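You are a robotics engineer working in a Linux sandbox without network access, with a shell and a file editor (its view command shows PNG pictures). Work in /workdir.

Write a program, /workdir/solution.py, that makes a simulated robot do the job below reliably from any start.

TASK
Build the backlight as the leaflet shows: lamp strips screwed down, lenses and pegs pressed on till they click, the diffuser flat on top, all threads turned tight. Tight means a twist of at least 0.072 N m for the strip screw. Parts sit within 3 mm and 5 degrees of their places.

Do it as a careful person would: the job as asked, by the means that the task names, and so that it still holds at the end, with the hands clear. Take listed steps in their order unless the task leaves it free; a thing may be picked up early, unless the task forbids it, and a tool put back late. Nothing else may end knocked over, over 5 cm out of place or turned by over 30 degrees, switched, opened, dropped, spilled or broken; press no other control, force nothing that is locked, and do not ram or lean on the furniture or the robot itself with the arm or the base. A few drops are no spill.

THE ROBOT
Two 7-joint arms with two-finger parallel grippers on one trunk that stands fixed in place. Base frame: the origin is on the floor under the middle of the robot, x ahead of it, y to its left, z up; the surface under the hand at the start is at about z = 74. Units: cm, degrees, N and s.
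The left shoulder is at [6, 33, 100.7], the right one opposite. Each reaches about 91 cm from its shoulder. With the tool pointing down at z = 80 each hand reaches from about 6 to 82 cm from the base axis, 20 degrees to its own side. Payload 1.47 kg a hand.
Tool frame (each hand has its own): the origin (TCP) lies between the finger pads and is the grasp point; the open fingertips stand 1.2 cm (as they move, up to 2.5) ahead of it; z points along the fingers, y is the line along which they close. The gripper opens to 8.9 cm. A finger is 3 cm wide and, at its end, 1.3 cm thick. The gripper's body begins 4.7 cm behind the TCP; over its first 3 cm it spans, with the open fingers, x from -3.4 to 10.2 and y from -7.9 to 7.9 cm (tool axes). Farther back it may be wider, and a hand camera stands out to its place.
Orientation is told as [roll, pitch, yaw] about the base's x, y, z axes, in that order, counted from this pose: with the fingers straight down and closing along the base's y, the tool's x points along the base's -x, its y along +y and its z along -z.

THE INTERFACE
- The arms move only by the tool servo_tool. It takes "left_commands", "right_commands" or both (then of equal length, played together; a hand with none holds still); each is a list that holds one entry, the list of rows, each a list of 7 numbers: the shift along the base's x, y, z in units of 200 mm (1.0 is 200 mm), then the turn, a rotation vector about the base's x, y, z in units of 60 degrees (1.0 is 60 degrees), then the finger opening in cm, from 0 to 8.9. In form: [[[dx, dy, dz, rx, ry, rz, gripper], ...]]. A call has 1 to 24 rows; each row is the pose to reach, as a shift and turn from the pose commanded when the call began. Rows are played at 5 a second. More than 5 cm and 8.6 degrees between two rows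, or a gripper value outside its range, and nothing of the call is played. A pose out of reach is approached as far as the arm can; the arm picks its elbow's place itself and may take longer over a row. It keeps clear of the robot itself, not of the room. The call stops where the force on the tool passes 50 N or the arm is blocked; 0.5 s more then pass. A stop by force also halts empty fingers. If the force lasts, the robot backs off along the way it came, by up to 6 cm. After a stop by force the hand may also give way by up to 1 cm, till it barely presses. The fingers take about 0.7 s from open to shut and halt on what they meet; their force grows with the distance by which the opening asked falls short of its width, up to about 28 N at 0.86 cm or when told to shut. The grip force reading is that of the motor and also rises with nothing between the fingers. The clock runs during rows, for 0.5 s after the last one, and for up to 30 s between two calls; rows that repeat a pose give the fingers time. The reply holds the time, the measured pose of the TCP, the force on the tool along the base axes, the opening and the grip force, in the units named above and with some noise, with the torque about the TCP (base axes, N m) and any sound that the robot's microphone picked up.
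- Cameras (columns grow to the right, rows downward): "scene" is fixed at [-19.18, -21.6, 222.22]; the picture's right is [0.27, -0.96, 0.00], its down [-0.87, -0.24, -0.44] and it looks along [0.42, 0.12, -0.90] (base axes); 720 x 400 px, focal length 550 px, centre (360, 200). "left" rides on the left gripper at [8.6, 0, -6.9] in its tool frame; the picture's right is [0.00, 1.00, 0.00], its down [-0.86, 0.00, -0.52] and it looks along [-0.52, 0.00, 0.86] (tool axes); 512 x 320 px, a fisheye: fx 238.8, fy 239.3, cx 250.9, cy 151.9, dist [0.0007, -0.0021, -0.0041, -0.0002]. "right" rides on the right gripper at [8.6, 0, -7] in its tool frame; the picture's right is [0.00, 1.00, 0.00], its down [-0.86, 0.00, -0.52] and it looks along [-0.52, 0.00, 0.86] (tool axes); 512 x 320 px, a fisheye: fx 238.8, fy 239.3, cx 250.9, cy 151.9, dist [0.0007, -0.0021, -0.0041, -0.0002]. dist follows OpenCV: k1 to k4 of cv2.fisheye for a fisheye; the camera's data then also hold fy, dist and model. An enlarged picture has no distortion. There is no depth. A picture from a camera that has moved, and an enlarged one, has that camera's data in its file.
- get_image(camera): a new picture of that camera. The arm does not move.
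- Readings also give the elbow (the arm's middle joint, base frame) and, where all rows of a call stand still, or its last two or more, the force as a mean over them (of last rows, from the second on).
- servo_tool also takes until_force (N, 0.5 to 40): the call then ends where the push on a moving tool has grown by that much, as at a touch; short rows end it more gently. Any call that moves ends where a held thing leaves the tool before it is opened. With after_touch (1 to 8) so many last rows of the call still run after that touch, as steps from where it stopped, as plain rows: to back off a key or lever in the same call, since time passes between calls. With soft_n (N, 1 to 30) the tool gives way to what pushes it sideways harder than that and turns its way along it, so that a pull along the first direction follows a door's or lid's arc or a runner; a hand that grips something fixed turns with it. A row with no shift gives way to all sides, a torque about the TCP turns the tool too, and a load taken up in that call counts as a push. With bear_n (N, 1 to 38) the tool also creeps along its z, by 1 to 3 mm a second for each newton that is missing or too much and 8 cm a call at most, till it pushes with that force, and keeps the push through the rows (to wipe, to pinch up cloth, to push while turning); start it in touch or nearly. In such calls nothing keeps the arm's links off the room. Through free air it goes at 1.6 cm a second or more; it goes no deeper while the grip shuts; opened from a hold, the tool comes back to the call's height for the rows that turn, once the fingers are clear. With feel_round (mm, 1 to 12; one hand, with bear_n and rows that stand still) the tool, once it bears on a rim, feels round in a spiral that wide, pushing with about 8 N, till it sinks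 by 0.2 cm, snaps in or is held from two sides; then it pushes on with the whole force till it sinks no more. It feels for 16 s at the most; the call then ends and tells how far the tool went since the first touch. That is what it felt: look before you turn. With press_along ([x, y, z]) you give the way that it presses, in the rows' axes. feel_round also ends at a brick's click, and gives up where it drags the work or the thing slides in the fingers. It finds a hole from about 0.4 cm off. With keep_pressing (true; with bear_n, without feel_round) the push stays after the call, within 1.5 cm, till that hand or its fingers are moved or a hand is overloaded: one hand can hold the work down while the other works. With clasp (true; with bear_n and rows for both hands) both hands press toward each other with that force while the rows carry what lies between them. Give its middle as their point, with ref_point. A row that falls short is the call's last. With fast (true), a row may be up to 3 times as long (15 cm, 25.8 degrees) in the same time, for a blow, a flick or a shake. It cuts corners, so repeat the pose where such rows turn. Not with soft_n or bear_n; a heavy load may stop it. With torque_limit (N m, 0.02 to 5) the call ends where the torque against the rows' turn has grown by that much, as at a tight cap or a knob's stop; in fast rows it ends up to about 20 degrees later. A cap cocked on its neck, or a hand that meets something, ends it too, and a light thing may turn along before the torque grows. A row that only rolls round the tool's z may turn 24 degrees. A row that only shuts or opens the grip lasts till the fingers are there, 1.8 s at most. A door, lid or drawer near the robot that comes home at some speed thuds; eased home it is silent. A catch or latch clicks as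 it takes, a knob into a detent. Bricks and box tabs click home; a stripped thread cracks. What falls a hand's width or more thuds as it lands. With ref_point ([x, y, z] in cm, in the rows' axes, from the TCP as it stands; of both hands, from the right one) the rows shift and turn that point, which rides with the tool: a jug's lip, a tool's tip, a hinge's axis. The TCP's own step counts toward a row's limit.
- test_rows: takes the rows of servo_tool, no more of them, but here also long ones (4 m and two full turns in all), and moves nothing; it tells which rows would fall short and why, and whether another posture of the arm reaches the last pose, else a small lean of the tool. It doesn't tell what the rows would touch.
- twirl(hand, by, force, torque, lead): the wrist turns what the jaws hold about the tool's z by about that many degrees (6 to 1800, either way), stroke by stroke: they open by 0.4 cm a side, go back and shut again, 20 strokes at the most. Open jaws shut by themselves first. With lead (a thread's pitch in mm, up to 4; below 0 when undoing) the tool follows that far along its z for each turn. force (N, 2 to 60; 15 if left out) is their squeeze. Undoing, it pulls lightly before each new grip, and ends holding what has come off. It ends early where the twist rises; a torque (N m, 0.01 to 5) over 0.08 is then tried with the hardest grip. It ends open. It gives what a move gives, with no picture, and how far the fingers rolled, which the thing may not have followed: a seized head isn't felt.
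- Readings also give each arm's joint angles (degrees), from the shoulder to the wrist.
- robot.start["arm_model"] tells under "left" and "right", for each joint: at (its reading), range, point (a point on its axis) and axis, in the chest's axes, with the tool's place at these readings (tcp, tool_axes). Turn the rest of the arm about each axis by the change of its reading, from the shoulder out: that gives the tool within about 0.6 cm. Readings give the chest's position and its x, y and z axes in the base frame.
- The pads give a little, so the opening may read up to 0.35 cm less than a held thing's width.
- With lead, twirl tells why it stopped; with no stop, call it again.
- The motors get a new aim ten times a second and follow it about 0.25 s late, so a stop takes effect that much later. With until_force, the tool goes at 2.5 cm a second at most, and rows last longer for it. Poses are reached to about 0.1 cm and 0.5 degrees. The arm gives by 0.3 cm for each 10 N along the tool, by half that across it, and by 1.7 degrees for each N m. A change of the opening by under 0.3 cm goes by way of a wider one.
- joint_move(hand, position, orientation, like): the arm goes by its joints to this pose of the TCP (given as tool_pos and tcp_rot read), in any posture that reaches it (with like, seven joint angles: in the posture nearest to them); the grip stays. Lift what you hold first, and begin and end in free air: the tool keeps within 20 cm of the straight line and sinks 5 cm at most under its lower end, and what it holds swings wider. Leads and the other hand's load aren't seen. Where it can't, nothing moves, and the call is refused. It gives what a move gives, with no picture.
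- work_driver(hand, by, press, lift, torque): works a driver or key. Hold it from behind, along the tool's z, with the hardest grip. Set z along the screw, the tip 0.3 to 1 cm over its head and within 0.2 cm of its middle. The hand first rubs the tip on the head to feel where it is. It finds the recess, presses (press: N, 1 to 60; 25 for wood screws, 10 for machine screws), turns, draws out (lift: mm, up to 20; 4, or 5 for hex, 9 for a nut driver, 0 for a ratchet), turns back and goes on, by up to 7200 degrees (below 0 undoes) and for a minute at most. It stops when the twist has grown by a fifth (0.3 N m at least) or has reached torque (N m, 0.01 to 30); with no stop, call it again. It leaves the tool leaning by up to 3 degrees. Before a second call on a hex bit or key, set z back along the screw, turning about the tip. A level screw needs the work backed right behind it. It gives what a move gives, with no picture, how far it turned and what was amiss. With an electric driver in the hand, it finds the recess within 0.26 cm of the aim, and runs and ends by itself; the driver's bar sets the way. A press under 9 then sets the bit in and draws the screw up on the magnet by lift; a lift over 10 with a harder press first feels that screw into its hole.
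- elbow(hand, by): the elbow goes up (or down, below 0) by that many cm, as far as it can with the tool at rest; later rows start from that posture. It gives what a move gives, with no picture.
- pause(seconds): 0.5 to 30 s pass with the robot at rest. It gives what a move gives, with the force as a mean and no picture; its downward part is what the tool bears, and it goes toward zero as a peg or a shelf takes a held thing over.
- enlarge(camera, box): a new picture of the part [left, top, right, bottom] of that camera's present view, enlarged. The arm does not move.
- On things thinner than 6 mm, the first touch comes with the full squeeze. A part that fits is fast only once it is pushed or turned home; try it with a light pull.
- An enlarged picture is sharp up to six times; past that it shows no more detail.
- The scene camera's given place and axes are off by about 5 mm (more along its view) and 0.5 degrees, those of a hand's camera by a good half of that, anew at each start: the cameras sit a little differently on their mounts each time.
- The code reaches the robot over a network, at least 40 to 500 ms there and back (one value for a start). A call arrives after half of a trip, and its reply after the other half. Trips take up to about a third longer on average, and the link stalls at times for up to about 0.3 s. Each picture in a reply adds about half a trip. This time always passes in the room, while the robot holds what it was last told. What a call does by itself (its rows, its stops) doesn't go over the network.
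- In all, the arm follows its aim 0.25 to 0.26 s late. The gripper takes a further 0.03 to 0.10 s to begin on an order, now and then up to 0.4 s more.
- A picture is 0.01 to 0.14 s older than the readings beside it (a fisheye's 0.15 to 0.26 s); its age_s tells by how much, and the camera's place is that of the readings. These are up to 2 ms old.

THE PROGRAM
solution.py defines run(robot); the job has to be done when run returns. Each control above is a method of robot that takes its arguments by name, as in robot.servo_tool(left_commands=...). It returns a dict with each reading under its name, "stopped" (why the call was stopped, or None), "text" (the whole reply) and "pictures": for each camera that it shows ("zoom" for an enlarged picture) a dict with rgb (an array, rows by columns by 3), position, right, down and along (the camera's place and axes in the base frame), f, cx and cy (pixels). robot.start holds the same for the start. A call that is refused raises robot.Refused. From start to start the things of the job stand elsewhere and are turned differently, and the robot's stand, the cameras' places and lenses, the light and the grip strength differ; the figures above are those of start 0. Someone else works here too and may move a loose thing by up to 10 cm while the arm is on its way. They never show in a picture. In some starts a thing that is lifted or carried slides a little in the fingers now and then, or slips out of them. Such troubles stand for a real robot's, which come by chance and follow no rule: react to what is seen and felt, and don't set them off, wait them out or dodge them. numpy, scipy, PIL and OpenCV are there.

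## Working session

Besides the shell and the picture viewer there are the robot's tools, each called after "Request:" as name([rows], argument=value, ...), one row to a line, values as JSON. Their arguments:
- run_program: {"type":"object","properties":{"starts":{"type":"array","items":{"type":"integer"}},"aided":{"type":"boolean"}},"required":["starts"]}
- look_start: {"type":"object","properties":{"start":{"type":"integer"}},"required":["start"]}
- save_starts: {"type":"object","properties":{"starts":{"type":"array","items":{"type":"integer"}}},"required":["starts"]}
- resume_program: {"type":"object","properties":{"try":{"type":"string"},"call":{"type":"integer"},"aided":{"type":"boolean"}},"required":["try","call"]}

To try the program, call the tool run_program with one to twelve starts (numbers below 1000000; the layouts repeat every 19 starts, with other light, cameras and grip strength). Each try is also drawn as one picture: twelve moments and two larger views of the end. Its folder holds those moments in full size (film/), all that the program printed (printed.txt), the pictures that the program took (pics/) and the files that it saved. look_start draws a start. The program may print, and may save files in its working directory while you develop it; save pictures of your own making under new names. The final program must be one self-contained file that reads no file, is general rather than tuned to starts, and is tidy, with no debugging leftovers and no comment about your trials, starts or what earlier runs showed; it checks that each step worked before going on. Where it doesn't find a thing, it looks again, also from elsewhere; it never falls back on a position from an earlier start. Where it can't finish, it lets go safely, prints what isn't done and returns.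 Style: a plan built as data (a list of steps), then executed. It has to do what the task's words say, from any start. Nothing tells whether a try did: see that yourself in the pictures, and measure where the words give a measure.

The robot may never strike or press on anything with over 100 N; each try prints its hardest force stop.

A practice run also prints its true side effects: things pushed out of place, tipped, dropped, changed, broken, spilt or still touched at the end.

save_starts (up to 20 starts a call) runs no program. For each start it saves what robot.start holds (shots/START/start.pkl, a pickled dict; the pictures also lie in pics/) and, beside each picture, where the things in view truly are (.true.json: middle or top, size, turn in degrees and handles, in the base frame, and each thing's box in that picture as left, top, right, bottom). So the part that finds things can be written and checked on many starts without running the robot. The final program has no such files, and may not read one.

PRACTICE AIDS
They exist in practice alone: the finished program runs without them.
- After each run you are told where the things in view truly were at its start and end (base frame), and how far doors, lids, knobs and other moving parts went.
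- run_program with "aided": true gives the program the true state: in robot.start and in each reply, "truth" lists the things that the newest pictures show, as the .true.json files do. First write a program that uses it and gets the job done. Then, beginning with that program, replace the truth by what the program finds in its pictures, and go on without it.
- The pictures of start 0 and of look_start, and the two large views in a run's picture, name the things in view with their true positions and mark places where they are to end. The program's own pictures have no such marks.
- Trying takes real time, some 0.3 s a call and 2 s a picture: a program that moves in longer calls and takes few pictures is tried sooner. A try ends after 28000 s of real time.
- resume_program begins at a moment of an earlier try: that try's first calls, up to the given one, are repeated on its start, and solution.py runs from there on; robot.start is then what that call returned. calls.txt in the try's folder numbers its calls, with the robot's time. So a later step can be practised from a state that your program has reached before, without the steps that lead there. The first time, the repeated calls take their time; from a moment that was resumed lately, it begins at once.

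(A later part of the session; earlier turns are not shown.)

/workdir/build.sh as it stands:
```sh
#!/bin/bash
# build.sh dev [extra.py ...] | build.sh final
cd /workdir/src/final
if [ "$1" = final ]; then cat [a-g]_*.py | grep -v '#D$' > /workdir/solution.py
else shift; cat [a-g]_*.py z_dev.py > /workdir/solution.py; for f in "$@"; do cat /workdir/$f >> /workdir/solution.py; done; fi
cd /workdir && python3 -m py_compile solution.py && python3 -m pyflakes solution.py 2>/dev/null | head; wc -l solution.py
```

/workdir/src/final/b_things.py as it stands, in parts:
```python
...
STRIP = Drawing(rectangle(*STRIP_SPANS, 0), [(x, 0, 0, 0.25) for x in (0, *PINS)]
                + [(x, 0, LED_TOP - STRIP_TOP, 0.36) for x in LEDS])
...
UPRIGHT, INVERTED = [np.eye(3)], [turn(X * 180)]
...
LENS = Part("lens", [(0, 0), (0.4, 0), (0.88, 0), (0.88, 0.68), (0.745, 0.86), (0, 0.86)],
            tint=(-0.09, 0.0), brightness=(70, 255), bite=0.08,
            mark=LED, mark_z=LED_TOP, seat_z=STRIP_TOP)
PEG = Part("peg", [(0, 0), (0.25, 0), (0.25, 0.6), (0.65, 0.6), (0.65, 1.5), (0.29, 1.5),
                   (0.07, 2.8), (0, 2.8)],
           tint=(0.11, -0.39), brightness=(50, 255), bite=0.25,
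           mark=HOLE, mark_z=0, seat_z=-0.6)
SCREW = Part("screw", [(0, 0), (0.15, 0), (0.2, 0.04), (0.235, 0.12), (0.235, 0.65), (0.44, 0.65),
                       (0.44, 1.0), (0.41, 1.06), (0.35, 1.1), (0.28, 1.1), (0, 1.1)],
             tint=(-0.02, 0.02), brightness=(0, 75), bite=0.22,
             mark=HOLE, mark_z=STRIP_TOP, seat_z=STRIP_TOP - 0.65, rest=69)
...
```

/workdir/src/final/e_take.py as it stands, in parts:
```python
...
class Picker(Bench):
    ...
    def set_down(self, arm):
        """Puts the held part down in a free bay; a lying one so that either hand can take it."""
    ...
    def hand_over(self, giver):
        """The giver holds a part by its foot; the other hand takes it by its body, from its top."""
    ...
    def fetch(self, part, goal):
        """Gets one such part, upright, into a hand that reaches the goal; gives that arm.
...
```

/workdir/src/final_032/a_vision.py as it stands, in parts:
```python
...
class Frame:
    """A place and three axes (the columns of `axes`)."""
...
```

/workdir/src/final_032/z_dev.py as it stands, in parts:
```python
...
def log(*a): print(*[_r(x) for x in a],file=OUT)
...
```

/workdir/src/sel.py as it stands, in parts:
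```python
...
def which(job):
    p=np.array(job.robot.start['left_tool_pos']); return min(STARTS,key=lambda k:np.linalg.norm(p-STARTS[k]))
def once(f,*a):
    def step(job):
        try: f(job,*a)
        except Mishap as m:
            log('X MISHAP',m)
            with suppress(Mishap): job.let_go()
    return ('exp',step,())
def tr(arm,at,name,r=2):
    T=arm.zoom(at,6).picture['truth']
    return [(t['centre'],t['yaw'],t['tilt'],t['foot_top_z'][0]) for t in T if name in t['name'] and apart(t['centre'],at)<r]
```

```bash
cd /workdir; cat src/final/e_take.py src/final/g_run.py src/final/z_dev.py src/sel.py src/t10.py
```

```text
# ---------------------------------------------------------------- taking a small part

HOVER = 3.5  # how far the hand stands back to look at what it will take or where that goes
PLAY = 0.8  # by how much the fingers open wider than the thing between them
BAYS = [(x, 0, 0) for x in (-8.5, 0, 8.5)]  # pieces of the pan's floor that stay free
OVERLAP = 0.27  # how much a hand takes of a lens on its rim, to leave the rest for the other hand
STEM_GAP = 0.45  # fingers come down round a stem this far from the body, then slide up to it


@dataclass
class Grasp:
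    purpose: str  # "fit", "move" or "hand over"
    tool: Frame
    width: float
    play: float
    lean: float
    cost: float

    def resemblance(self, blocked):
        """Grows with how near the fingertips come to where they were blocked."""
        tips = fingertips(self.tool, self.width)[:, None]
        misses = np.array([apart(tips, other).min(axis=1).mean() for other in blocked])
        return np.sum(0.5 * (self.lean == 0) + 3 * np.exp(-3 * misses))


def leaning(yaw, lean):
    """The axes of a tool whose back leans toward its camera, which is on the side toward `yaw`."""
    return turn(Z * yaw) @ turn(Y * lean) @ FLIP


def pinching(frame, yaw, lean, offset, bite):
    """The tool with the frame's origin `offset` from the pads' middle and `bite` behind their ends."""
    up = frame.axes[:, 2]
    side = unit(np.cross(up, heading(yaw)))
    axes = np.c_[np.cross(side, up), side, up] @ leaning(0, lean)
    return Frame(frame.at, axes) @ Frame([-offset, 0, bite - tip_length(2)])


def back(tool, distance):
    return tool @ Frame(Z * -distance)


def fingertips(tool, width):
    """The four corners of the pads' ends, round a thing of this width."""
    return tool([[x, y, tip_length(2)] for x in span(FINGER_HALF_WIDTH) for y in span(width / 2)])


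def crowding(tool, width, play, obstacles):
    """Grows as the hand comes near the obstacles, or into them."""
    points = tool(hand_points(width, play))
    gap = min((block.gap(points).min() for block in obstacles), default=1)
    return np.interp(gap, [-3, -0.3, 0, 0.1, 0.25, 0.6], [30, 10, 3.5, 1.4, 0.3, 0])


def grasps_of(part, frame):
    """The ways to take the part as it lies.

    Upright, it can be fitted at once unless the hand has to lean to get at it. Otherwise it is
    taken by its foot and handed over. Any part may also just be moved to a bay.
    """
    top, level, width = bearing(frame.axes[:, 2]), Frame(frame.at), 2 * part.radius
    floor, grasps = frame.at[2] - part.depth(frame), []

    def add(purpose, cost, frame, yaws, holds, width):
        for yaw, (lean, offset, bite, drawback) in product(yaws, holds):
            tool = pinching(frame, yaw, lean, offset, bite)
            scrape = max(0, floor + 0.05 - fingertips(tool, width)[:, 2].min())
            total = cost + drawback + 0.3 * abs(offset) - lean / 100 + 3 * scrape
            grasps.extend(Grasp(purpose, tool.moved(Z * scrape), width, play, lean, total + narrow)
                          for play, narrow in ((PLAY, 0), (PLAY / 2, 0.4)))

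    bite = part.bite if is_standing(frame) else 0.32
    straight = [(0, offset, bite, 0) for offset in np.linspace(-1.2, 1.2, 9)]
    by_corner = [(lean, bite + inset - FINGER_HALF_WIDTH, bite + deeper, 0.6 - 3 * min(inset, deeper))
                 for lean in (-30, -38, -46) for inset, deeper in product((0, 0.1, 0.2), repeat=2)]
    yaws = range(0, 360, 10) if is_standing(frame) else (top, top + 180)
    if is_upright(frame):
        add("fit", 0, frame, yaws, straight, width)
        add("move", 0.4, frame, yaws, by_corner, width)
        return grasps
    add("move", 1.5, level, yaws, straight + by_corner, width)
    if is_standing(frame):  # the pads' corners hold it, and leave room for the other hand's pads
        inset = 0.27 if part is LENS else -0.18
        by_foot = [(-45, inset - FINGER_HALF_WIDTH, inset, 0)]
        add("hand over", -1.0, level, yaws, by_foot, part.foot_width)
        return grasps
    middle = Frame(frame(Z * (part.h[0] + part.h[-1]) / 2))
    add("move", 2.5, middle, (top + 90, top - 90), straight + by_corner, np.ptp(part.h))
    body = part.half_body + 0.7 * part.radius * abs(frame.axes[2, 2])
    offset = -FINGER_HALF_WIDTH - body + (OVERLAP if part is LENS else -STEM_GAP)
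    add("hand over", -0.8, level, [top + 180], [(0, offset, 0.42, 0)], part.foot_width)
    return grasps


class Picker(Bench):
    """Gets small parts into a hand, upright, wherever and however they lie."""

    def examine(self, arm, sighting):
        """Looks at the part from straight above and notes how it lies; no view if it is gone."""
        part, at = sighting.shape, sighting.frame.at
        self.use(arm).peer(at, 24)
        view = arm.zoom(at, 9)
        found = identify(view, part, np.r_[at[:2], self.ground(at)])
        if found and not self.is_fitted(part, found.at):
            sighting.frame = found
            return view
        self.give_up(sighting)
        if sighting.likeness > SURE:
            self.scan(at)
        return None

    def on_ground(self, view, part, frame):
        """A part that seems to rest on a known surface is as high as that says."""
        height = self.ground(frame.at) + part.depth(frame)
        if abs(height - frame.at[2]) > 0.3:
            return frame
        return Frame(view.cast(view.project(frame.at), height), frame.axes)

    def effort(self, arm, grasp, goal):
        """What speaks against this arm for the grasp."""
        stretch = max(0, -arm.margin(back(grasp.tool, 20).at)) / 2
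        swing = abs(wrap(grasp.tool.yaw, arm.outward(grasp.tool.at)) - arm.pose[5]) / 900
        fitter = self.other(arm) if grasp.purpose == "hand over" else arm
        detour = grasp.purpose != "move" and not self.serves(fitter, goal)
        return stretch + swing + 0.9 * detour + 0.5 * (arm is not self.active)

    def serves(self, arm, goal):
        return arm.margin(goal) > 0 or arm.margin(goal) > self.other(arm).margin(goal)

    def choose_grasp(self, sighting, goal):
        """The cheapest arm and grasp within reach; crowding is reckoned only as far as needed."""
        part, frame = sighting.shape, sighting.frame
        obstacles = self.obstacles(frame.at, frame.at[2] - part.depth(frame))
        ways = [(arm, grasp) for arm, grasp in product(self.arms, grasps_of(part, frame))
                if arm.can_face(grasp.tool) and arm.margin(frame.at) > -12]
        queue = [(way[1].cost + self.effort(*way, goal), False, i) for i, way in enumerate(ways)]
        heapify(queue)
        while queue:
            cost, complete, i = heappop(queue)
            arm, grasp = ways[i]
            posture = arm, grasp.lean, round(grasp.tool.yaw / 10)
            if not complete:
                cost += crowding(grasp.tool, grasp.width, grasp.play, obstacles)
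                heappush(queue, (cost + grasp.resemblance(sighting.blocked), True, i))
            elif posture not in sighting.refused:
                if arm is not self.active or arm.reaches(back(grasp.tool, HOVER), grasp.tool):
                    grasp.crowd = crowding(grasp.tool, grasp.width, grasp.play, obstacles)  #D
                    log("   grasp", arm.side, grasp.purpose, "yaw", grasp.tool.yaw, "lean", grasp.lean, "at", grasp.tool.local(frame.at), "play", grasp.play, "cost", cost, "crowd", grasp.crowd, "refused", len(sighting.refused))  #D
                    return arm, grasp
                sighting.refused.add(posture)
        self.give_up(sighting)
        raise Mishap("the hand cannot get at it")

    def reach_in(self, arm, tool, relief=0.08):
        """From hovering to the grasp; tells by how much something kept the fingers from it.

        After a touch they draw back by `relief`, so that they do not jam as they shut.
        """
        for stop, step, force in (back(tool, 1.5), 1.0, 4), (tool, 0.3, 3):
            if arm.move(stop, step=step, until_force=force):
                short = arm.tool.local(tool.at)[2]
                arm.move(back(arm.tool, relief))
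                return short
            arm.settle(stop, within=0.07)
        return 0.0

    def pick(self, sighting, goal):
        """Takes the part up, by another grasp if the fingers meet something; gives that grasp."""
        part, at = sighting.shape, sighting.frame.at
        arm, view = self.arm_for(at, goal), None
        arm = arm if arm.margin(at) > 0 else self.arm_for(at)
        for _ in range(8):
            if view is None or arm is not self.active:
                view = self.examine(arm, sighting)
            if view is None:
                return None
            seen, (arm, grasp) = sighting.frame, self.choose_grasp(sighting, goal)
            if arm is not self.active:
                continue
            arm.travel(back(grasp.tool, HOVER), self.clear_height, grasp.width + grasp.play)
            views = [view, arm.zoom(seen.at, 6.5)]
            near = sight(views[1], part, seen, 3, 0.25)
            middle = crossing(views, [seen.at, near.at]) if near else None
            if near is None or apart(middle, seen.at) > 0.35:
                view = None
                continue
            frame = fit_part(views, part, Frame(middle, seen.axes))
            frame = sighting.frame = self.on_ground(views[1], part, frame)
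            note("hover", views, part, frame, seen)  #D
            if frame.axes[:, 2] @ seen.axes[:, 2] < np.cos(np.radians(7)):
                continue
            tool = grasp.tool.moved(frame.at - seen.at)
            if self.reach_in(arm, tool) < 0.13:
                self.forget(sighting)
                if grasp.purpose == "hand over" and part is not LENS and not is_standing(frame):
                    arm.set_grip(grasp.width + 0.4)
                    arm.settle(tool @ Frame(X * -STEM_GAP), within=0.07)
                arm.grasp(part, frame, grasp.width)
                arm.lean = grasp.lean
                arm.lift()
                return grasp
            log("   blocked", arm.tool.local(tool.at), fingertips(arm.tool, grasp.width)[:, 2].min())  #D
            sighting.blocked.append(fingertips(tool, grasp.width))
            arm.move(back(tool, HOVER), step=1.5)
        self.give_up(sighting)
        raise Mishap("the fingers could not get round it")

    def set_down(self, arm):
        """Puts the held part down in a free bay; a lying one so that either hand can take it."""
        part = arm.load
        bay = min(self.pan(BAYS), key=lambda bay: sum(
            apart(s.frame.at, bay) < 3.5 for s in self.sightings if s.likeness > SURE))

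        def awkwardness(yaw):
            top = leaning(yaw, arm.lean) @ arm.held.axes[:, 2]
            return abs(wrap(bearing(top) - 70)) if abs(top[2]) < 0.7 else abs(yaw - arm.outward(bay))

        axes = leaning(min(arm.outward(bay) + np.arange(-135, 136, 5), key=awkwardness), arm.lean)
        arm.travel(Frame(bay + Z * 3.5 - axes @ arm.held.at, axes), self.clear_height)
        arm.shift(Z * -1.8, step=1.0, until_force=3) or arm.shift(Z * -2, step=0.12, until_force=2)
        self.sightings.append(Sighting(part, arm.tool @ arm.held, 1.0))
        arm.release(arm.opening + PLAY)
        arm.move(back(arm.tool, 4), step=1.5)

    def take_over(self, taker, tool, frame, width):
        """The taker, which hovers at `tool`, grips what the other hand holds; that one lets go."""
        giver = self.other(taker)
        check(self.reach_in(taker, tool, relief=0) < 0.25, "the hands met")
        taker.grasp(giver.load, frame, width)
        taker.lean = 0
        giver.release(giver.opening + 1.5)
        giver.move(back(giver.tool, 8), step=2)
        self.use(taker)

    def hand_over(self, giver):
        """The giver holds a part by its foot; the other hand takes it by its body, from its top."""
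        taker, part, sign = self.other(giver), giver.load, giver.sign
        inverted = giver.held.tilt < 70
        meeting = Frame(self.pan([-9, 0, 17]), leaning(90 * sign, 62 if inverted else 45))
        giver.travel(meeting @ Frame(-giver.held.at), self.clear_height)
        frame = giver.tool @ giver.held
        offset = -1.15 if part is SCREW else 0  # a screw lies askew; the hands would meet
        tool = pinching(frame, 0 if inverted else -90 * sign, 0, offset * (not inverted), part.bite)
        self.active = None
        taker.travel(back(tool, 9), 0, 2 * part.radius + PLAY)
        taker.move(back(tool, HOVER), step=2)
        view = taker.zoom(frame.at, 6)
        view.camera = frame.inverse() @ view.camera
        near = sight(view, part, Frame(), 1.6, 0.25)
        check(near, "it has slid in the fingers")
        log("   meeting", tool.local(frame(near.at)) - tool.local(frame.at))  #D
        shift = tool.axes[:, 1] * (frame.axes @ near.at @ tool.axes[:, 1])
        self.take_over(taker, tool.moved(shift), frame.moved(shift), 2 * part.radius)

    def fetch(self, part, goal):
        """Gets one such part, upright, into a hand that reaches the goal; gives that arm.

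        Gives None if a part is found to sit fast at the goal already.
        """
        for _ in range(12):
            sighting = self.next_sighting(part)
            try:
                grasp = self.pick(sighting, goal)
            except Stuck:
                check(apart(sighting.frame.at, goal) < 0.4, "it does not come loose")
                self.active.shift(Z * 4)
                return None
            if grasp and grasp.purpose == "hand over":
                self.hand_over(self.active)
            if grasp and grasp.purpose != "move" and self.serves(self.active, goal):
                return self.active
            if grasp:
                self.set_down(self.active)
        raise Mishap("none could be taken upright")
# ---------------------------------------------------------------- the plan

ATTEMPTS = 8


def make_plan():
    """The leaflet's steps in their order: what is to be done, the step, and its arguments."""
    return [
        ("find the pan and set the cameras right", Job.get_ready, ()),
        *[("lay a lamp strip on its pins", Job.lay_strip, (lane,)) for lane in LANES],
        *[("start a screw by hand", Job.start_screw, (lane,)) for lane in LANES],
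        *[("spin a screw down", Job.spin_down, (lane,)) for lane in LANES],
        *[("turn a screw tight", Job.tighten, (lane,)) for lane in LANES],
        ("put the screwdriver back", Job.put_driver_back, ()),
        *[("press a lens on", Job.press_on, (LENS, (x, lane))) for x in LEDS for lane in LANES],
        *[("press a peg in", Job.press_on, (PEG, (x, 0))) for x in PEG_HOLES],
        ("lay the diffuser on top", Job.lay_diffuser, ()),
        ("seat the diffuser between the guides", Job.seat_diffuser, ()),
    ]


def carry_out(job, task, step, arguments):
    for _ in range(ATTEMPTS):
        try:
            log("==", task, arguments[-1:])  #D
            step(job, *arguments)
            return True
        except Mishap as mishap:
            print(f"{task}: {mishap}")
            log("!! MISHAP", task, mishap)  #D
        try:
            job.recover()
        except Mishap as mishap:
            print(f"while recovering: {mishap}")
            log("!! RECOVER", mishap)  #D
    return False


def run(robot):
    robot = Recorder(robot)  #D
    job, plan = Job(robot), make_plan()
    plan = dev_plan(job, plan)  #D
    while plan and carry_out(job, *plan[0]):
        plan.pop(0)
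        job.trouble = None
        checkpoint(job, plan)  #D
    job.withdraw()
    for task, _, _ in plan:
        print("Not done:", task)

# ======== dev hooks
import pickle, time, os, traceback
T0=time.time(); OUT=open('out.txt','w',buffering=1); REC=None
def _r(x):
    if isinstance(x,(np.ndarray,float,np.floating)): return np.round(np.asarray(x,float),2).tolist()
    return x
def log(*a): print(*[_r(x) for x in a],file=OUT)
class Recorder:
    def __init__(s,robot):
        global REC; REC=s
        s.r=robot; s.start=robot.start; s.Refused=robot.Refused; s.n=0; s.t=0; s.truth={}; s.last=[]; s.f=open('pics.pkl','wb'); s.k=0
    def __getattr__(s,name):
        def call(**kw):
            s.n+=1
            r=getattr(s.r,name)(**kw); s.t=r.get('time',s.t)
            for k,p in r.get('pictures',{}).items():
                if name in('enlarge','get_image'):
                    s.k+=1; p['id']=s.k; p['truth']=r.get('truth') or []
                    q=dict(p); q['rgb']=cv2.imencode('.jpg',p['rgb'],[1,97])[1]; q['side']=kw['camera']; q['fix']=FIXES.get(kw['camera'],lambda:0)()
                    pickle.dump(q,s.f); s.f.flush()
                    for t in p['truth']: s.truth[t['name'],tuple(np.round(t['centre'],0))]=t
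            return r
        return call
FIXES={}
def name_of(shape): return getattr(shape,'name',None) or [k for k,v in globals().items() if v is shape][0]
TRUE={'lens':'lamp lens','peg':'support peg','screw':'strip screw','STRIP':'lamp strip','PAN':'backlight pan','PAN_MARKS':'backlight pan','DIFFUSER':'diffuser plate'}
def note(tag,views,shape,frame,expected=None):
    n=name_of(shape); ids=[v.picture.get('id') for v in views]
    if frame is None: return log('  ',tag,n,ids,'NONE')
    with open('fits.pkl','ab') as f: pickle.dump((tag,n,ids,frame.at,frame.axes),f)
    tt=[t for t in views[-1].picture.get('truth',[]) if t['name']==TRUE.get(n) and apart(t['centre'],frame.at)<3]
    t=min(tt,key=lambda t:apart(t['centre'],frame.at)) if tt else None
    sc=[round(float(shape.likeness(v,frame) if hasattr(shape,'likeness') else v.match(shape,frame)),2) for v in views]
    log('  ',tag,n,ids,sc,frame.at,'y%.1f t%.0f'%(frame.yaw,frame.tilt),*(['d',frame.at-expected.at] if expected else []),*(['TRUE',t['centre'][:2],t['foot_top_z'],t['yaw'],t['tilt']] if t else []))
def _say(s,o):
    extra=[l for l in s.reply['text'].split('\n') if not l.startswith(('left','right','chest','time')) and 'asked' not in l]
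    log('   >',s.side[0],o,s.pose,'F',np.array(s.reply[s.side+'_contact_force']),'w',s.opening,'STOP' if s.reply['stopped'] else '',*[e[:300] for e in extra])
Arm.say=_say
def report(job):
    for shape in SCREW,LENS,PEG:
        n=name_of(shape); T=[t for t in REC.truth.values() if t['name']==TRUE[n]]
        S=sorted((s for s in job.sightings if s.shape is shape),key=lambda s:-s.likeness)
        log('  seen',n,' '.join('%.2f%s%s'%(s.likeness,'L'*int(s.frame.tilt>40),'*' if any(apart(s.frame.at,t['centre'])<1.2 for t in T) else '(%.0f,%.0f)'%tuple(s.frame.at[:2])) for s in S[:job.wanted[shape]+6]))
        log('    true',[(*t['centre'][:2],t['foot_top_z'][0],t['tilt']) for t in T])
def state(job,plan):
    if not job.mat: return {}
    f=lambda F:(F.at.tolist(),F.axes.tolist())
    return dict(left=len(plan),table=float(job.table),pan=f(job.pan),fix=[a.fix.tolist() for a in job.arms],active=(job.active or job.left).side,
      fitted=[(name_of(s),list(map(float,p))) for s,p in job.fitted],sightings=[(name_of(s.shape),f(s.frame),float(s.likeness)) for s in job.sightings],surveys=job.surveys,mat=f(job.mat),cradle=job.cradle and f(job.cradle),loads=[a.load and (name_of(a.load),f(a.held)) for a in job.arms],grips=[float(a.grip) for a in job.arms])
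def checkpoint(job,plan):
    log('-- done; call',REC.n,'t',REC.t,'rt',round(time.time()-T0))
    with open('states.txt','a') as f: f.write(repr((REC.n,state(job,plan)))+'\n')
def dev_plan(job,plan):
    for a in job.arms: FIXES[a.side]=lambda a=a:a.fix.copy()
    if 'STATE' in globals():
        S=STATE; sh=lambda n:globals()[n.upper()]; F=lambda f:Frame(f[0],np.array(f[1]))
        job.table=S['table']; job.pan=F(S['pan']); job.active=getattr(job,S['active']); job.surveys=S['surveys']
        for a,x,g in zip(job.arms,S['fix'],S['grips']): a.fix=np.array(x); a.grip=g
        job.mat=F(S['mat']); job.cradle=S['cradle'] and F(S['cradle'])
        for a,l in zip(job.arms,S['loads']):
            if l: a.load,a.held=sh(l[0]),F(l[1])
        for n,p in S['fitted']: job.book(sh(n),p)
        job.sightings=[Sighting(sh(n),F(f),l) for n,f,l in S['sightings']]
        plan=plan[len(plan)-S['left']:]
    return dev_filter(job,plan) if 'dev_filter' in globals() else plan
def dev_tight(job,arm,hole): pass
_run=run
def run(robot):
    try: _run(robot)
    except Exception: log(traceback.format_exc()); print("CRASH")
STARTS={3: [48.23, 20.4, 99.15], 8: [45.71, 20.99, 104.65], 5: [45.07, 10.56, 101.68], 17: [38.28, 8.23, 107.99], 9: [38.6, 25.53, 109.07], 2: [43.0, 17.11, 100.76], 11: [43.16, 16.72, 101.27], 13: [36.3, 14.69, 109.09], 6: [46.37, 22.94, 99.85], 14: [51.6, 9.14, 101.59], 7: [43.8, 14.94, 105.35], 0: [47.43, 46.19, 108.36], 10: [46.56, 26.21, 99.36], 18: [40.28, 22.79, 104.77], 15: [58.31, 32.33, 101.22], 12: [40.53, 22.35, 106.21], 16: [42.48, 18.36, 104.37], 4: [46.36, 33.07, 105.83], 1: [47.23, 43.34, 100.68]}
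def which(job):
    p=np.array(job.robot.start['left_tool_pos']); return min(STARTS,key=lambda k:np.linalg.norm(p-STARTS[k]))
def once(f,*a):
    def step(job):
        try: f(job,*a)
        except Mishap as m:
            log('X MISHAP',m)
            with suppress(Mishap): job.let_go()
    return ('exp',step,())
def tr(arm,at,name,r=2):
    T=arm.zoom(at,6).picture['truth']
    return [(t['centre'],t['yaw'],t['tilt'],t['foot_top_z'][0]) for t in T if name in t['name'] and apart(t['centre'],at)<r]
ATTEMPTS=3
def dev_tight(job,arm,hole): log('X screw',tr(arm,job.pan([*job.pan.local(hole)[:2],.5]),'screw'))
def put(job,part,tag):
    log('X held',tr(job.active,(job.active.tool@job.active.held).at,part.name,2),(job.active.tool@job.active.held).at)
    job.set_down(job.active); log('X',tag,tr(job.active,job.sightings[-1].frame.at,part.name,5))
def invert(job):
    b=LENS.bite; LENS.bite=0.02
    try: a=job.fetch(LENS,job.pan([-8,0,0]))
    finally: LENS.bite=b
    a.held=a.held@Frame(axes=INVERTED[0]); job.hand_over(a); put(job,LENS,'inverted')
def right_it(job,part,x):
    job.fetch(part,job.pan([x,0,0])); put(job,part,'righted')
def dev_filter(job,plan):
    k=which(job)
    if k in (1,6):
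        job.wanted.update({STRIP:1,SCREW:0,PEG:0,LENS:1})
        return [plan[0],plan[1],once(invert),plan[10 if k==1 else 16]]
    if k==18: 
        job.wanted.update({PEG:0,LENS:0}); return plan[:10]
    job.wanted.update({STRIP:1,SCREW:1,PEG:0,LENS:0})
    return [plan[0],plan[1],plan[3],plan[5],plan[7],plan[7],plan[9]]
```

```bash
cd /workdir; cat src/final/f_steps.py
```

```text
# ---------------------------------------------------------------- the steps

TIGHT = 0.14  # N m, with a wide margin
STROKE = 290  # of the wrist as the fingers turn a screw
EDGE = Frame([-DIFFUSER_HALF[0], -5.5, -DIFFUSER_THICKNESS])  # where the diffuser is held
HOOK_SLOPE, SLIDE_SLOPE = 31, 50  # of the finger as it goes under the plate, and as it slips out
GRIP_SLOPE = 13  # of the plate as the hand shuts; on a steeper one it would creep off the pad
SET_SLOPE = 22  # of the plate as it is set down; this keeps the wrist high over the table


def from_above(spots):
    """The tools, either way round, whose fingertips are at these frames."""
    return [spot @ Frame(Z * tip_length(2), turn(Z * side) @ FLIP)
            for spot in spots for side in (0, 180)]


SIDE_HOLDS = from_above([Frame(Z * -0.7)])  # of the screwdriver; the first one faces its tip
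END_HOLD = Frame(X * (-3.2 - tip_length(2)), np.c_[-Y, -Z, X])


def under(plate, slope, opening, depth=2.5):
    """The tool whose lower pad is under the plate's near edge, dipping by `slope` against it."""
    pad = plate @ EDGE @ Frame(axes=turn(Y * slope) @ turn(Z * 35) @ np.c_[Y, Z, X])
    return pad @ Frame([0, opening / 2, depth - tip_length(opening)])


PINCHED = under(Frame(), 0, DIFFUSER_THICKNESS).inverse()  # the plate in the shut hand


def raised(plate, angle, pivot):
    """The plate with its near edge raised, turned about a line `pivot` beyond its middle."""
    return plate @ Frame(X * pivot, turn(Y * angle)) @ Frame(X * -pivot)


class Job(Picker):
    """The steps of the job. Each raises Mishap unless it has worked."""

    def get_ready(self):
        self.find_pan()
        self.feel_floor()
        for arm in self.active, self.other(self.active):
            self.calibrate(arm)
        self.find_mat()

    def line_up(self, arm, hover, mark, place, size):
        """Hovers over the pan and corrects the pan's place by a mark; finds it anew if it is gone."""
        for _ in range(3):
            self.use(arm).travel(hover(), self.clear_height)
            expected = self.pan @ Frame(place())
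            found = sight(arm.zoom(expected.at, size), mark, expected, 1.6, 0.45)
            if found and apart(found.at, expected.at) < 0.7:
                self.pan = self.pan.moved(found.at - expected.at)
                return
            self.find_pan()
        raise Mishap("its place in the pan was not seen")

    # Long things: the strips and the screwdriver

    def see_long(self, shape, first, goal):
        """Finds it, and tells from a closer look which end is which."""
        frame = self.locate(shape, spun(0, 360, 2), first, 2.0)
        arm = self.use(self.arm_for(frame.at, goal))
        arm.peer(frame.at, 34)
        view = arm.zoom(frame.at, 31)
        frame = sight(view, shape, frame, 3, 0.5, spun(-2, 2.1, 0.5) + spun(178, 182.1, 0.5))
        check(frame, "it is not where it was seen")
        return view, with_slope([view], shape, frame)

    def hover_at(self, view, shape, frame, ways, width):
        """Hovers at the best of the ways (arm, hold, goal) and looks again; gives frame and hold."""
        pegs = search(view, PEG, UPRIGHT, frame.at - Z * 0.5, 14, 0.06, 0.45)
        obstacles = self.obstacles(frame.at, frame.at[2] - STRIP_TOP)
        obstacles += [PEG.block(peg) for _, peg in pegs if PEG.likeness(view, peg) > 0.45]

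        def risk(way):
            arm, hold, goal = way
            tight = crowding(frame @ hold, width, PLAY, obstacles)
            tried = sum(max(0, 4 - apart(frame(hold.at), spot)) for spot in self.fumbles)
            stretch = max(0, 3 - arm.margin(frame(hold.at), goal(hold.at)))
            swing = abs(arm.pose_of(goal @ hold)[5] - arm.pose_of(frame @ hold)[5]) / 50
            lopsided = 0.02 * abs(hold.at[0])
            return tight + tried + stretch + swing + lopsided + 0.3 * (arm is not self.active)

        ways = [(arm, hold, goal) for arm, hold, goal in ways
                if arm.can_face(frame @ hold) and arm.can_face(goal @ hold)]
        check(ways, "the hand cannot turn it far enough")
        arm, hold, _ = min(ways, key=risk)
        self.use(arm).travel(back(frame @ hold, HOVER), self.clear_height, width + 1.0)
        views = [view, arm.zoom(frame(hold.at * X), 14)]
        near = sight(views[1], shape, frame, 2, 0.45)
        check(near, "it was moved while the hand came")
        frame = Frame(crossing(views, [frame.at, near.at]), frame.axes)
        frame = refine(views, shape, frame, (X, Y, Z), [frame.axes[:, 1], Z], (3.0, 1.2))
        note("long", views, shape, frame)  #D
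        return frame, hold

    def grip_long(self, shape, frame, width):
        self.fumbles.append(self.active.tool.at)
        self.active.grasp(shape, frame, width)
        self.active.lift()
        self.fumbles = []

    def hover_at_strip(self, view, strip, spots, goals):
        ways = product(self.arms, from_above(spots), goals)
        return self.hover_at(view, STRIP, strip, ways, STRIP_WIDTH)

    def bridges(self):
        """Where a strip can wait, across the pan's walls."""
        return [self.pan @ Frame([-8, 0, PAN_RIM + STRIP_TOP], axes) for axes in spun(-90, 91, 180)]

    def bridge_strip(self, arm):
        tool = min((bridge @ arm.held.inverse() for bridge in self.bridges()),
                   key=lambda tool: abs(arm.pose_of(tool)[5] - arm.pose[5]))
        arm.travel(tool.moved(Z * 2), self.clear_height + 1)
        arm.shift(Z * -2, step=0.3, until_force=3)
        arm.release(STRIP_WIDTH + PLAY)
        arm.shift(Z * 4)

    def pick_strip(self, goal):
        """A strip that lies flat is too thin to grip; it is first propped up by its connector."""
        spots = [Frame([along, 0, -0.35]) for along in np.arange(-6, 4.6, 1.5)]
        for _ in range(2):
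            view, strip = self.see_long(STRIP, self.pan([-40, 3, 0]), goal.at)
            strip, hold = self.hover_at_strip(view, strip, spots, [goal])
            arm = self.active
            propped = strip.at[2] > self.ground(strip.at) + 0.5 and len(self.fumbles) % 2 == 0
            if propped and self.reach_in(arm, strip @ hold) < 0.1:
                self.grip_long(STRIP, strip, STRIP_WIDTH)
                return arm
            arm.shift(Z * 3)
            strip, hold = self.hover_at_strip(view, strip, [CONNECTOR], self.bridges())
            check(self.reach_in(self.active, strip @ hold) < 0.3, "the fingers met something")
            self.grip_long(STRIP, strip, CONNECTOR_WIDTH)
            self.bridge_strip(self.active)
            self.trouble = self.pan.at
        raise Mishap("the fingers met something beside the strip")

    def lower_strip(self, arm, tool):
        """Down onto the pins; if it lands on top of them, it is rubbed round till it sinks."""
        arm.move(tool.moved(Z * 1.1), step=1.5)
        arm.settle(tool.moved(Z * 1.1))
        arm.shift(Z * -1.3, step=0.2, until_force=3)
        for radius in 0.12, 0.22:
            height = arm.tool.at[2] - tool.at[2]
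            log("   strip height", arm.tool.at - tool.at)  #D
            if height > 0.3:
                rub = [tool.moved(radius * heading(50 * k) + Z * height, Z * 4 * radius * np.sin(1.3 * k))
                       for k in range(20)]
                arm.move(*rub, tool.moved(Z * height), bear_n=2)
        log("   strip height", arm.tool.at - tool.at)  #D

    def lay_strip(self, lane):
        place = Frame([0, lane, STRIP_TOP])
        arm = self.pick_strip(self.pan @ place)
        self.line_up(arm, lambda: (self.pan @ place @ arm.held.inverse()).moved(Z * (HOVER + 1)),
                     HOLE, lambda: [4.5 * np.sign(arm.held.axes[0, 0]), 0, 0], 16)
        expected = arm.tool @ arm.held
        view = arm.zoom(arm.tool([5, 0, arm.held.at[2]]), 12)
        held = sight(view, STRIP, expected, 5, 0.2)
        held = held and with_slope([view], STRIP, held)
        note("held strip", [view], STRIP, held, expected)  #D
        check(held and view.match(STRIP, held) > 0.45, "the strip has slid in the fingers")
        arm.held = arm.tool.inverse() @ held
        self.lower_strip(arm, self.pan @ place @ arm.held.inverse())
        arm.release(STRIP_WIDTH + PLAY)
        arm.shift(Z * 4)
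        view = self.find_pan()
        strip = sight(view, STRIP, self.pan @ place, 1.5, 0.5, spun(-1.5, 1.6, 0.5))
        check(strip, "the strip is not in its place")
        ends = [[x, 0, 0] for x in PINS]
        log("   strip ends", apart(strip(ends), (self.pan @ place)(ends)))  #D
        check(apart(strip(ends), (self.pan @ place)(ends)).max() < 0.17, "the strip is off its pins")
        self.book(STRIP, place.at)

    # Lenses, pegs and screws

    def bring_over(self, arm, place, yaw, aside=(0, 0, 0)):
        """Lowers the held part onto its place till it touches; gives the tool with the part home."""
        part = arm.load

        def home():
            tool = downward(self.pan([*place, part.seat_z]), yaw)
            return tool.moved(-tool.axes @ arm.held.at)

        self.line_up(arm, lambda: home().moved(Z * (HOVER + 0.3)), part.mark,
                     lambda: [*place, part.mark_z], 5)
        expected = arm.tool @ arm.held
        view = arm.zoom(expected.at, 4.5)
        held = sight(view, part, expected, 1.6, 0.2)
        check(held, "it has slid in the fingers")
        note("held", [view], part, held, expected)  #D
        arm.held = arm.tool.inverse() @ held
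        start = home().moved(Z * (part.mark_z - part.seat_z + part.foot + 0.3) + aside)
        arm.move(start, step=1.5, until_force=3)
        arm.settle(start, within=0.04)
        arm.clicked = False
        arm.shift(Z * (home().at[2] - start.at[2] - 0.3), step=0.15, until_force=3)
        log("   touch", arm.tool.at - home().at)  #D
        return home()

    def press_on(self, part, place):
        goal = self.pan([*place, 0])
        arm = self.fetch(part, goal)
        if arm is None:
            return self.book(part, [*place, part.seat_z])
        yaw = min(self.pan.yaw + np.array([0, 180]), key=lambda yaw: abs(wrap(yaw - arm.outward(goal))))
        home = self.bring_over(arm, place, yaw)
        for options in dict(bear_n=8), dict(bear_n=13), dict(bear_n=14, feel_round=3):
            if not arm.clicked:
                arm.servo([arm.pose] * 6, **options)
                log("   pressed", arm.tool.at - home.at)  #D
        check(arm.clicked, "it did not click")
        self.book(part, [*place, part.seat_z])
        arm.release(2 * part.radius + PLAY)
        arm.shift(Z * 4)

    def start_screw(self, lane):
        """Turns the screw into its hole till a light pull shows that the thread has caught."""
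        goal = self.pan([0, lane, 0])
        arm = self.fetch(SCREW, goal)
        if arm is None:
            return self.book(SCREW, [0, lane, SCREW.seat_z])
        for aside in 0 * X, 0 * X, *0.09 * heading(np.array([0, 120, 240])):
            self.bring_over(arm, (0, lane), arm.outward(goal) + 135, aside)
            arm.revolve(arm.tool(arm.held.at), -280, 20, bear_n=4)
            for _ in range(3):
                arm.shift(Z * 0.3, step=0.15, rest=3)
                log("   pull", arm.force[2], arm.tool.at)  #D
                if arm.force[2] < -2:
                    self.book(SCREW, [0, lane, SCREW.seat_z])
                    arm.shift(Z * -0.15)
                    arm.release(2 * SCREW.radius + PLAY)
                    return arm.shift(Z * 4)
        raise Mishap("its thread does not catch")

    def spin_down(self, lane):
        """Turns the screw down by its head, stroke by stroke, with the fingertips on the strip."""
        self.find_pan()
        hole, opening = self.pan([0, lane, STRIP_TOP]), 2 * SCREW.radius + PLAY
        arm = self.use(self.arm_for(hole))
        start = downward(hole + Z * (tip_length(2) + 0.25), arm.outward(hole) + STROKE / 2)
        arm.travel(back(start, HOVER), 0, opening)
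        check(self.reach_in(arm, start) < 0.15, "the fingers met the screw's head")
        for _ in range(7):
            arm.follow([np.r_[arm.pose[:5], arm.pose_of(start)[5]]], swing=20)
            arm.settle(start)
            arm.shift(Z * -0.5, step=0.1, until_force=1.5)
            arm.set_grip(0)
            log("   spin", arm.tool.at - hole, "w", arm.opening, np.array(arm.force))  #D
            if abs(arm.opening - 2 * SCREW.radius) < 0.15:
                end = np.r_[hole[:2], arm.pose[2:5], arm.pose[5] - STROKE]
                arm.follow([end], swing=20, rest=0, bear_n=2)
            arm.set_grip(opening)
            arm.shift(Z * 0.25)
        arm.shift(Z * 4)
        dev_tight(self, arm, hole)  #D

    # The screwdriver

    def see_driver(self):
        first = self.cradle or (self.mat @ CRADLE if self.mat else self.pan @ Frame(X * -24))
        view, driver = self.see_long(DRIVER, first.at, first.at)
        self.cradle = self.cradle or driver
        at_home = apart(driver.at, self.cradle.at) < 2.5
        return view, driver, at_home and abs(wrap(driver.yaw - self.cradle.yaw)) < 15

    def pick_driver(self, view, driver, arms, holds):
        ways = product(arms, holds, [self.cradle])
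        driver, hold = self.hover_at(view, DRIVER, driver, ways, DRIVER_WIDTH)
        check(self.reach_in(self.active, driver @ hold) < 0.4, "the fingers met something")
        self.grip_long(DRIVER, driver, DRIVER_WIDTH)

    def pass_driver(self, taker, hold):
        """The hands close across each other, so that their pads set the handle straight."""
        giver = self.use(self.other(taker))
        meeting = Frame([40, 0, self.table + 18], leaning(90, 65) @ FLIP)
        giver.travel(meeting @ giver.held.inverse(), self.clear_height)
        driver = giver.tool @ giver.held
        self.active = None
        taker.travel(back(driver @ hold, 12), 0, DRIVER_WIDTH + 2.5)
        taker.move(back(driver @ hold, HOVER), step=2)
        self.take_over(taker, driver @ hold, driver, DRIVER_WIDTH)

    def lay_driver(self):
        if self.right.load is DRIVER and self.right.held.axes[2, 0] > 0.7:
            self.pass_driver(self.left, SIDE_HOLDS[0])
        arm = self.use(self.left if self.left.load is DRIVER else self.right)
        arm.travel(self.cradle.moved(Z * 2.5) @ arm.held.inverse(), self.clear_height)
        arm.shift(Z * -3, step=0.25, until_force=2.5)
        arm.release(DRIVER_WIDTH + 1.0)
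        arm.shift(Z * 5)

    def put_driver_back(self):
        """Lays it where it was taken, and fetches it there if it lies elsewhere."""
        for _ in range(3):
            if DRIVER in (self.left.load, self.right.load):
                self.lay_driver()
            view, driver, at_home = self.see_driver()
            if at_home:
                return view, driver
            self.pick_driver(view, driver, self.arms, SIDE_HOLDS)
        raise Mishap("it does not stay in its place")

    def take_driver(self):
        """The left hand takes it up; the right one takes it over by its end."""
        view, driver, _ = self.see_driver()
        if self.left.margin(driver.at) < 0 or not self.left.can_face(driver @ SIDE_HOLDS[0]):
            view, driver = self.put_driver_back()
        self.pick_driver(view, driver, [self.left], SIDE_HOLDS[:1])
        self.pass_driver(self.right, END_HOLD)

    def find_bit(self):
        """Feels and sees where the screwdriver's tip is; gives its frame in the tool's."""
        arm = self.right
        tip = (arm.held @ DRIVER_TIP).at
        self.line_up(arm, lambda: downward(self.pan(Z * 3), arm.outward(self.pan.at)) @ Frame(-tip),
                     MIDDLE_HOLES, lambda: [0, 0, 0], 14)
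        arm.shift(Z * -2, step=0.5, until_force=2) or arm.shift(Z * -2.5, step=0.15, until_force=2)
        early = self.pan.local(arm.tool(tip))[2]
        tip, arm.held = tip + Z * early, arm.held.moved(Z * early)
        arm.shift(Z * 2.5)
        bit = sight(arm.zoom(arm.tool(tip - Z), 7), BIT, arm.tool @ Frame(tip), 4, 0.4)
        check(bit, "the screwdriver has slid in the fingers")
        tip = arm.tool.local(bit.at)
        log("   aim", tip, early)  #D
        return Frame(tip, turn(np.degrees(np.cross(Z, unit(tip)))))

    def tighten(self, lane):
        """Turns the screwdriver on the screw till the bit sits in the recess and the twist is up."""
        arm, head = self.right, SCREW.seat_z + SCREW.h[-1]
        if arm.load is not DRIVER:
            self.take_driver()
        for aside in 0 * X, *0.08 * heading(np.arange(9) * 137):
            bit = self.find_bit()
            over = self.pan([0, lane, head + 0.6]) + aside
            start = downward(over, arm.outward(over) + 65) @ bit.inverse()
            arm.move(start.moved(Z), start, step=1.5, rest=3)
            arm.point(bit.at, over)
            arm.shift(Z * -1.2, step=0.15, until_force=2)
            log("   touched", self.pan.local(arm.tool(bit.at)))  #D
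            resists = arm.revolve(arm.tool(bit.at), -132, 6, bear_n=8, torque_limit=TIGHT)
            depth = head - self.pan.local(arm.tool(bit.at))[2]
            log("   stroke", wrap(start.yaw - arm.tool.yaw), resists, "depth", depth, self.pan.local(arm.tool(bit.at)), np.array(arm.force))  #D
            arm.revolve(arm.tool(bit.at), 3, 3)
            arm.shift(Z, step=0.25)
            arm.shift(Z * 2)
            dev_tight(self, arm, over)  #D
            if resists and 0.22 < depth < 0.55:
                return
        raise Mishap("it does not get tight")

    # The diffuser

    def seat(self):
        """The diffuser's frame when it lies on the pan, with its near edge at the right."""
        return self.pan @ Frame(Z * (PAN_RIM + DIFFUSER_THICKNESS), turn(Z * 180))

    def swing_out(self):
        """Takes the right hand to where it changes between pointing down and lying flat."""
        self.right.travel(downward(self.right.shoulder + [29, -25, 0], -190), 0, OPEN)

    def pick_diffuser(self, plate):
        """Hooks a finger under the near edge, raises that a little, and shuts the hand on it."""
        arm = self.use(self.right)
        self.swing_out()
        before = under(plate @ Frame(X * -3.5), HOOK_SLOPE, OPEN)
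        arm.move(before.moved(Z * 8))
        near = sight(arm.zoom(plate(X * -6), 30), DIFFUSER, plate, 3, 0.5)
        check(near and apart(near.at, plate.at) < 0.7, "it was moved while the hand came")
        hooked = under(plate.moved(Z * -0.3), HOOK_SLOPE, OPEN)
        check(not arm.move(before, hooked, step=1.5, until_force=6), "the finger met something under it")
        arm.move(*[under(raised(plate, angle, 13.5), slope - angle, OPEN)
                   for angle, slope in np.linspace((1, HOOK_SLOPE), (5, GRIP_SLOPE), 5)],
                 step=1.2, swing=4, rest=0)
        reach = tip_length(0) - tip_length(OPEN)  # the fingers get longer as they shut
        arm.servo([arm.pose_of(back(arm.tool, reach * share)) for share in (0.6, 1)], [OPEN, 0])
        arm.grasp(DIFFUSER, arm.tool @ PINCHED, DIFFUSER_THICKNESS)
        return arm

    def see_held_diffuser(self):
        """The left camera tells how the plate has sagged and slid in the right hand."""
        arm = self.right
        view = self.left.zoom(self.pan([-1, 0, PAN_RIM]), 50)
        guesses = [raised(arm.tool @ arm.held, sag, -DIFFUSER_HALF[0]) for sag in (0, 4, 8)]
        fits = [sight(view, DIFFUSER, guess, 12, 0.2, spun(-16, 16.1, 2)) for guess in guesses]
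        fits = [refine([view], DIFFUSER, fit, (X, Y, Z), (X, Y, Z)) for fit in fits if fit]
        plate = max(fits, key=lambda fit: view.match(DIFFUSER, fit), default=None)
        note("held plate", [view], DIFFUSER, plate, arm.tool @ arm.held)  #D
        check(plate and view.match(DIFFUSER, plate) > 0.5, "it is not seen in the hand")
        arm.held = arm.tool.inverse() @ plate
        return plate

    def lower_diffuser(self):
        """With the far edge on the pan: opens the hand, lowers the near edge and slips out."""
        arm, seat = self.right, self.seat()
        plate, hinge = arm.tool @ PINCHED, seat @ Frame(X * DIFFUSER_HALF[0])
        grips = np.linspace(DIFFUSER_THICKNESS, OPEN, 14).tolist()
        arm.load, arm.grip = None, OPEN
        arm.servo([arm.pose_of(under(plate, 0, grip)) for grip in grips[1:] + [OPEN]], grips)
        fall = np.degrees(np.arcsin(seat.local((plate @ EDGE).at)[2] / (2 * DIFFUSER_HALF[0]))) - 5
        arm.move(*[under(hinge @ Frame(axes=turn(Y * -angle)) @ hinge.inverse() @ plate, slope, OPEN)
                   for angle, slope in np.linspace((0, 0), (fall, fall + SLIDE_SLOPE - plate.tilt), 9)],
                 step=1.2, swing=5)
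        away = -seat.axes[:, 0]
        arm.shift(2.6 * away - Z, step=0.5, until_force=5)
        arm.shift(2 * away + Z, step=1)
        arm.shift(Z * 10)
        self.swing_out()
        arm.park()

    def lay_diffuser(self):
        plate = self.locate(DIFFUSER, spun(-45, 135, 2), self.pan([33, 2, 0]), 3.2)
        arm = self.pick_diffuser(plate)
        self.active = self.left
        self.find_pan()
        self.left.peer(self.pan([-8, 0, PAN_RIM]), 40)
        short = self.seat() @ Frame(X * -0.6)
        start = (arm.tool @ arm.held).moved(-2 * plate.axes[:, 0])
        goal = raised(short, SET_SLOPE, DIFFUSER_HALF[0])
        swing = Rotation.from_matrix(goal.axes @ start.axes.T).as_rotvec(degrees=True)
        way = [start.moved(share * (goal.at - start.at) + Z * 8, share * swing)
               for share in np.linspace(0, 1, 10)]
        arm.move(*[frame @ arm.held.inverse() for frame in way], step=2, swing=4)
        for height in 2.0, 1.3:
            goal = raised(short, self.see_held_diffuser().tilt, DIFFUSER_HALF[0])
            arm.move(goal.moved(Z * height) @ arm.held.inverse(), step=1, swing=2)
        arm.settle(goal.moved(Z * 1.3) @ arm.held.inverse())
        arm.shift(Z * -1.6, step=0.3)
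        arm.shift(short.axes[:, 0] * 0.7, step=0.1, until_force=2)
        self.lower_diffuser()

    def nudge_diffuser(self, plate, last):
        """Pushes the plate's edge in where it sticks out most, but not where it was pushed last."""
        seat, (length, width) = self.seat(), DIFFUSER_HALF
        spots = [seat @ Frame(axes=turn(Z * side)) @ Frame([out, share * (half - 5), 0])
                 for side, out, half in zip(range(0, 360, 90), (length, width) * 2, (width, length) * 2)
                 for share in (-1, 0, 1)]

        def excess(spot):
            return spot.local(plate(seat.local(spot.at)))[0]

        spot = max((spot for spot in spots if self.arm_for(spot.at).margin(spot.at) > 0),
                   key=lambda spot: excess(spot) * (0.5 if apart(spot.at, last) < 1 else 1))
        arm = self.use(self.arm_for(spot.at))
        outside = excess(spot) + 0.8
        tool = downward(spot([outside + FINGER_HALF_WIDTH, 0, tip_length(0) - 0.05]),
                        wrap(2 * spot.yaw, 2 * arm.outward(spot.at)) / 2)
        arm.travel(back(tool, HOVER), self.clear_height, 0)
        if self.reach_in(arm, tool) < 0.3:
            arm.shift(spot.axes[:, 0] * -(outside + 0.25), step=0.15, until_force=5)
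            arm.shift(spot.axes[:, 0] * 0.5)
        arm.shift(Z * 4)
        log("   nudged", seat.local(spot.at), excess(spot))  #D
        return spot.at

    def seat_diffuser(self):
        """Looks and feels whether the plate lies flat between the guides; nudges it till it does."""
        seat = self.seat()
        last = seat.at
        for _ in range(10):
            view = self.look_down(seat.at, 36).zoom(seat.at, 46)
            plate = sight(view, DIFFUSER, seat, 12, 0.5, spun(-16, 16.1, 1))
            check(plate, "it is not on the pan")
            if apart(plate.at, seat.at) < 0.6:
                arm = self.use(self.arm_for(seat.at))
                tool = downward(seat.at + Z * tip_length(0), arm.outward(seat.at))
                arm.travel(back(tool, 2), self.clear_height, 0)
                arm.shift(Z * -2.5, step=0.15, until_force=2)
                height = arm.tool.at[2] - tool.at[2]
                log("   seat", seat.local(plate.at), plate.yaw - seat.yaw, height)  #D
                arm.shift(Z * 5)
                if abs(height) < 0.17:
                    return
            last = self.nudge_diffuser(plate, last)
        raise Mishap("it does not drop between the guides")

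    def book(self, shape, place):
        self.fitted.append((shape, place))
        self.wanted[shape] -= 1

    def let_go(self):
        """Takes the hands up and puts down what they still hold."""
        for arm in self.right, self.left:
            if arm is self.active or self.active is None:
                with suppress(Mishap):
                    if arm.move(back(arm.tool, 3), step=1.0, until_force=5):
                        arm.release(min(OPEN, arm.opening + PLAY))
                        arm.move(back(arm.tool, 3), step=1.0, until_force=15)
        for arm in self.arms:
            if arm.load is STRIP:
                self.bridge_strip(self.use(arm))
            elif arm.load is DRIVER:
                self.lay_driver()
            elif arm.load:
                self.set_down(self.use(arm))

    def recover(self):
        """After a mishap: hands free, and a fresh look round where it happened."""
        self.trouble = (self.active or self.left).tool.at
        self.let_go()
        if any(self.wanted.values()):
            self.find_pan()
        if not self.wanted[STRIP] and any(self.wanted.values()):
            self.scan(self.trouble)

    def withdraw(self):
        with suppress(Mishap):
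            self.let_go()
        for arm in self.arms:
            with suppress(Mishap):
                arm.park()
```

```bash
cd /workdir; cat > src/t12.py <<'E'
def dev_tight(job,arm,hole): pass
def put(job,part,tag):
    log('X held',tr(job.active,(job.active.tool@job.active.held).at,part.name,2),(job.active.tool@job.active.held).at)
    job.set_down(job.active); log('X',tag,tr(job.active,job.sightings[-1].frame.at,part.name,5))
def invert(job):
    global grasps_of
    orig=grasps_of
    def fake(part,frame):
        g=[x for x in orig(part,frame@Frame(axes=INVERTED[0])) if x.purpose=='hand over']
        for x in g: x.purpose='fit'
        return g
    grasps_of=fake
    try: a=job.fetch(LENS,job.pan([-8,0,0]))
    finally: grasps_of=orig
    a.held=a.held@Frame(axes=INVERTED[0]); job.hand_over(a); put(job,LENS,'inverted')
def dev_filter(job,plan):
    k=which(job)
    if k in (1,6):
        job.wanted.update({STRIP:1,SCREW:0,PEG:0,LENS:4})
        return [plan[0],plan[1],once(invert),plan[10],once(invert),plan[16],once(invert),plan[12]]
    return plan
E
./build.sh dev src/sel.py src/t12.py; ls runs | tail -3; nproc; free -g | head -2
```

```text
1966 solution.py
033_start6
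033_start9
034_start18
2
               total        used        free      shared  buff/cache   available
Mem:               3           0           3           0           0           3
```

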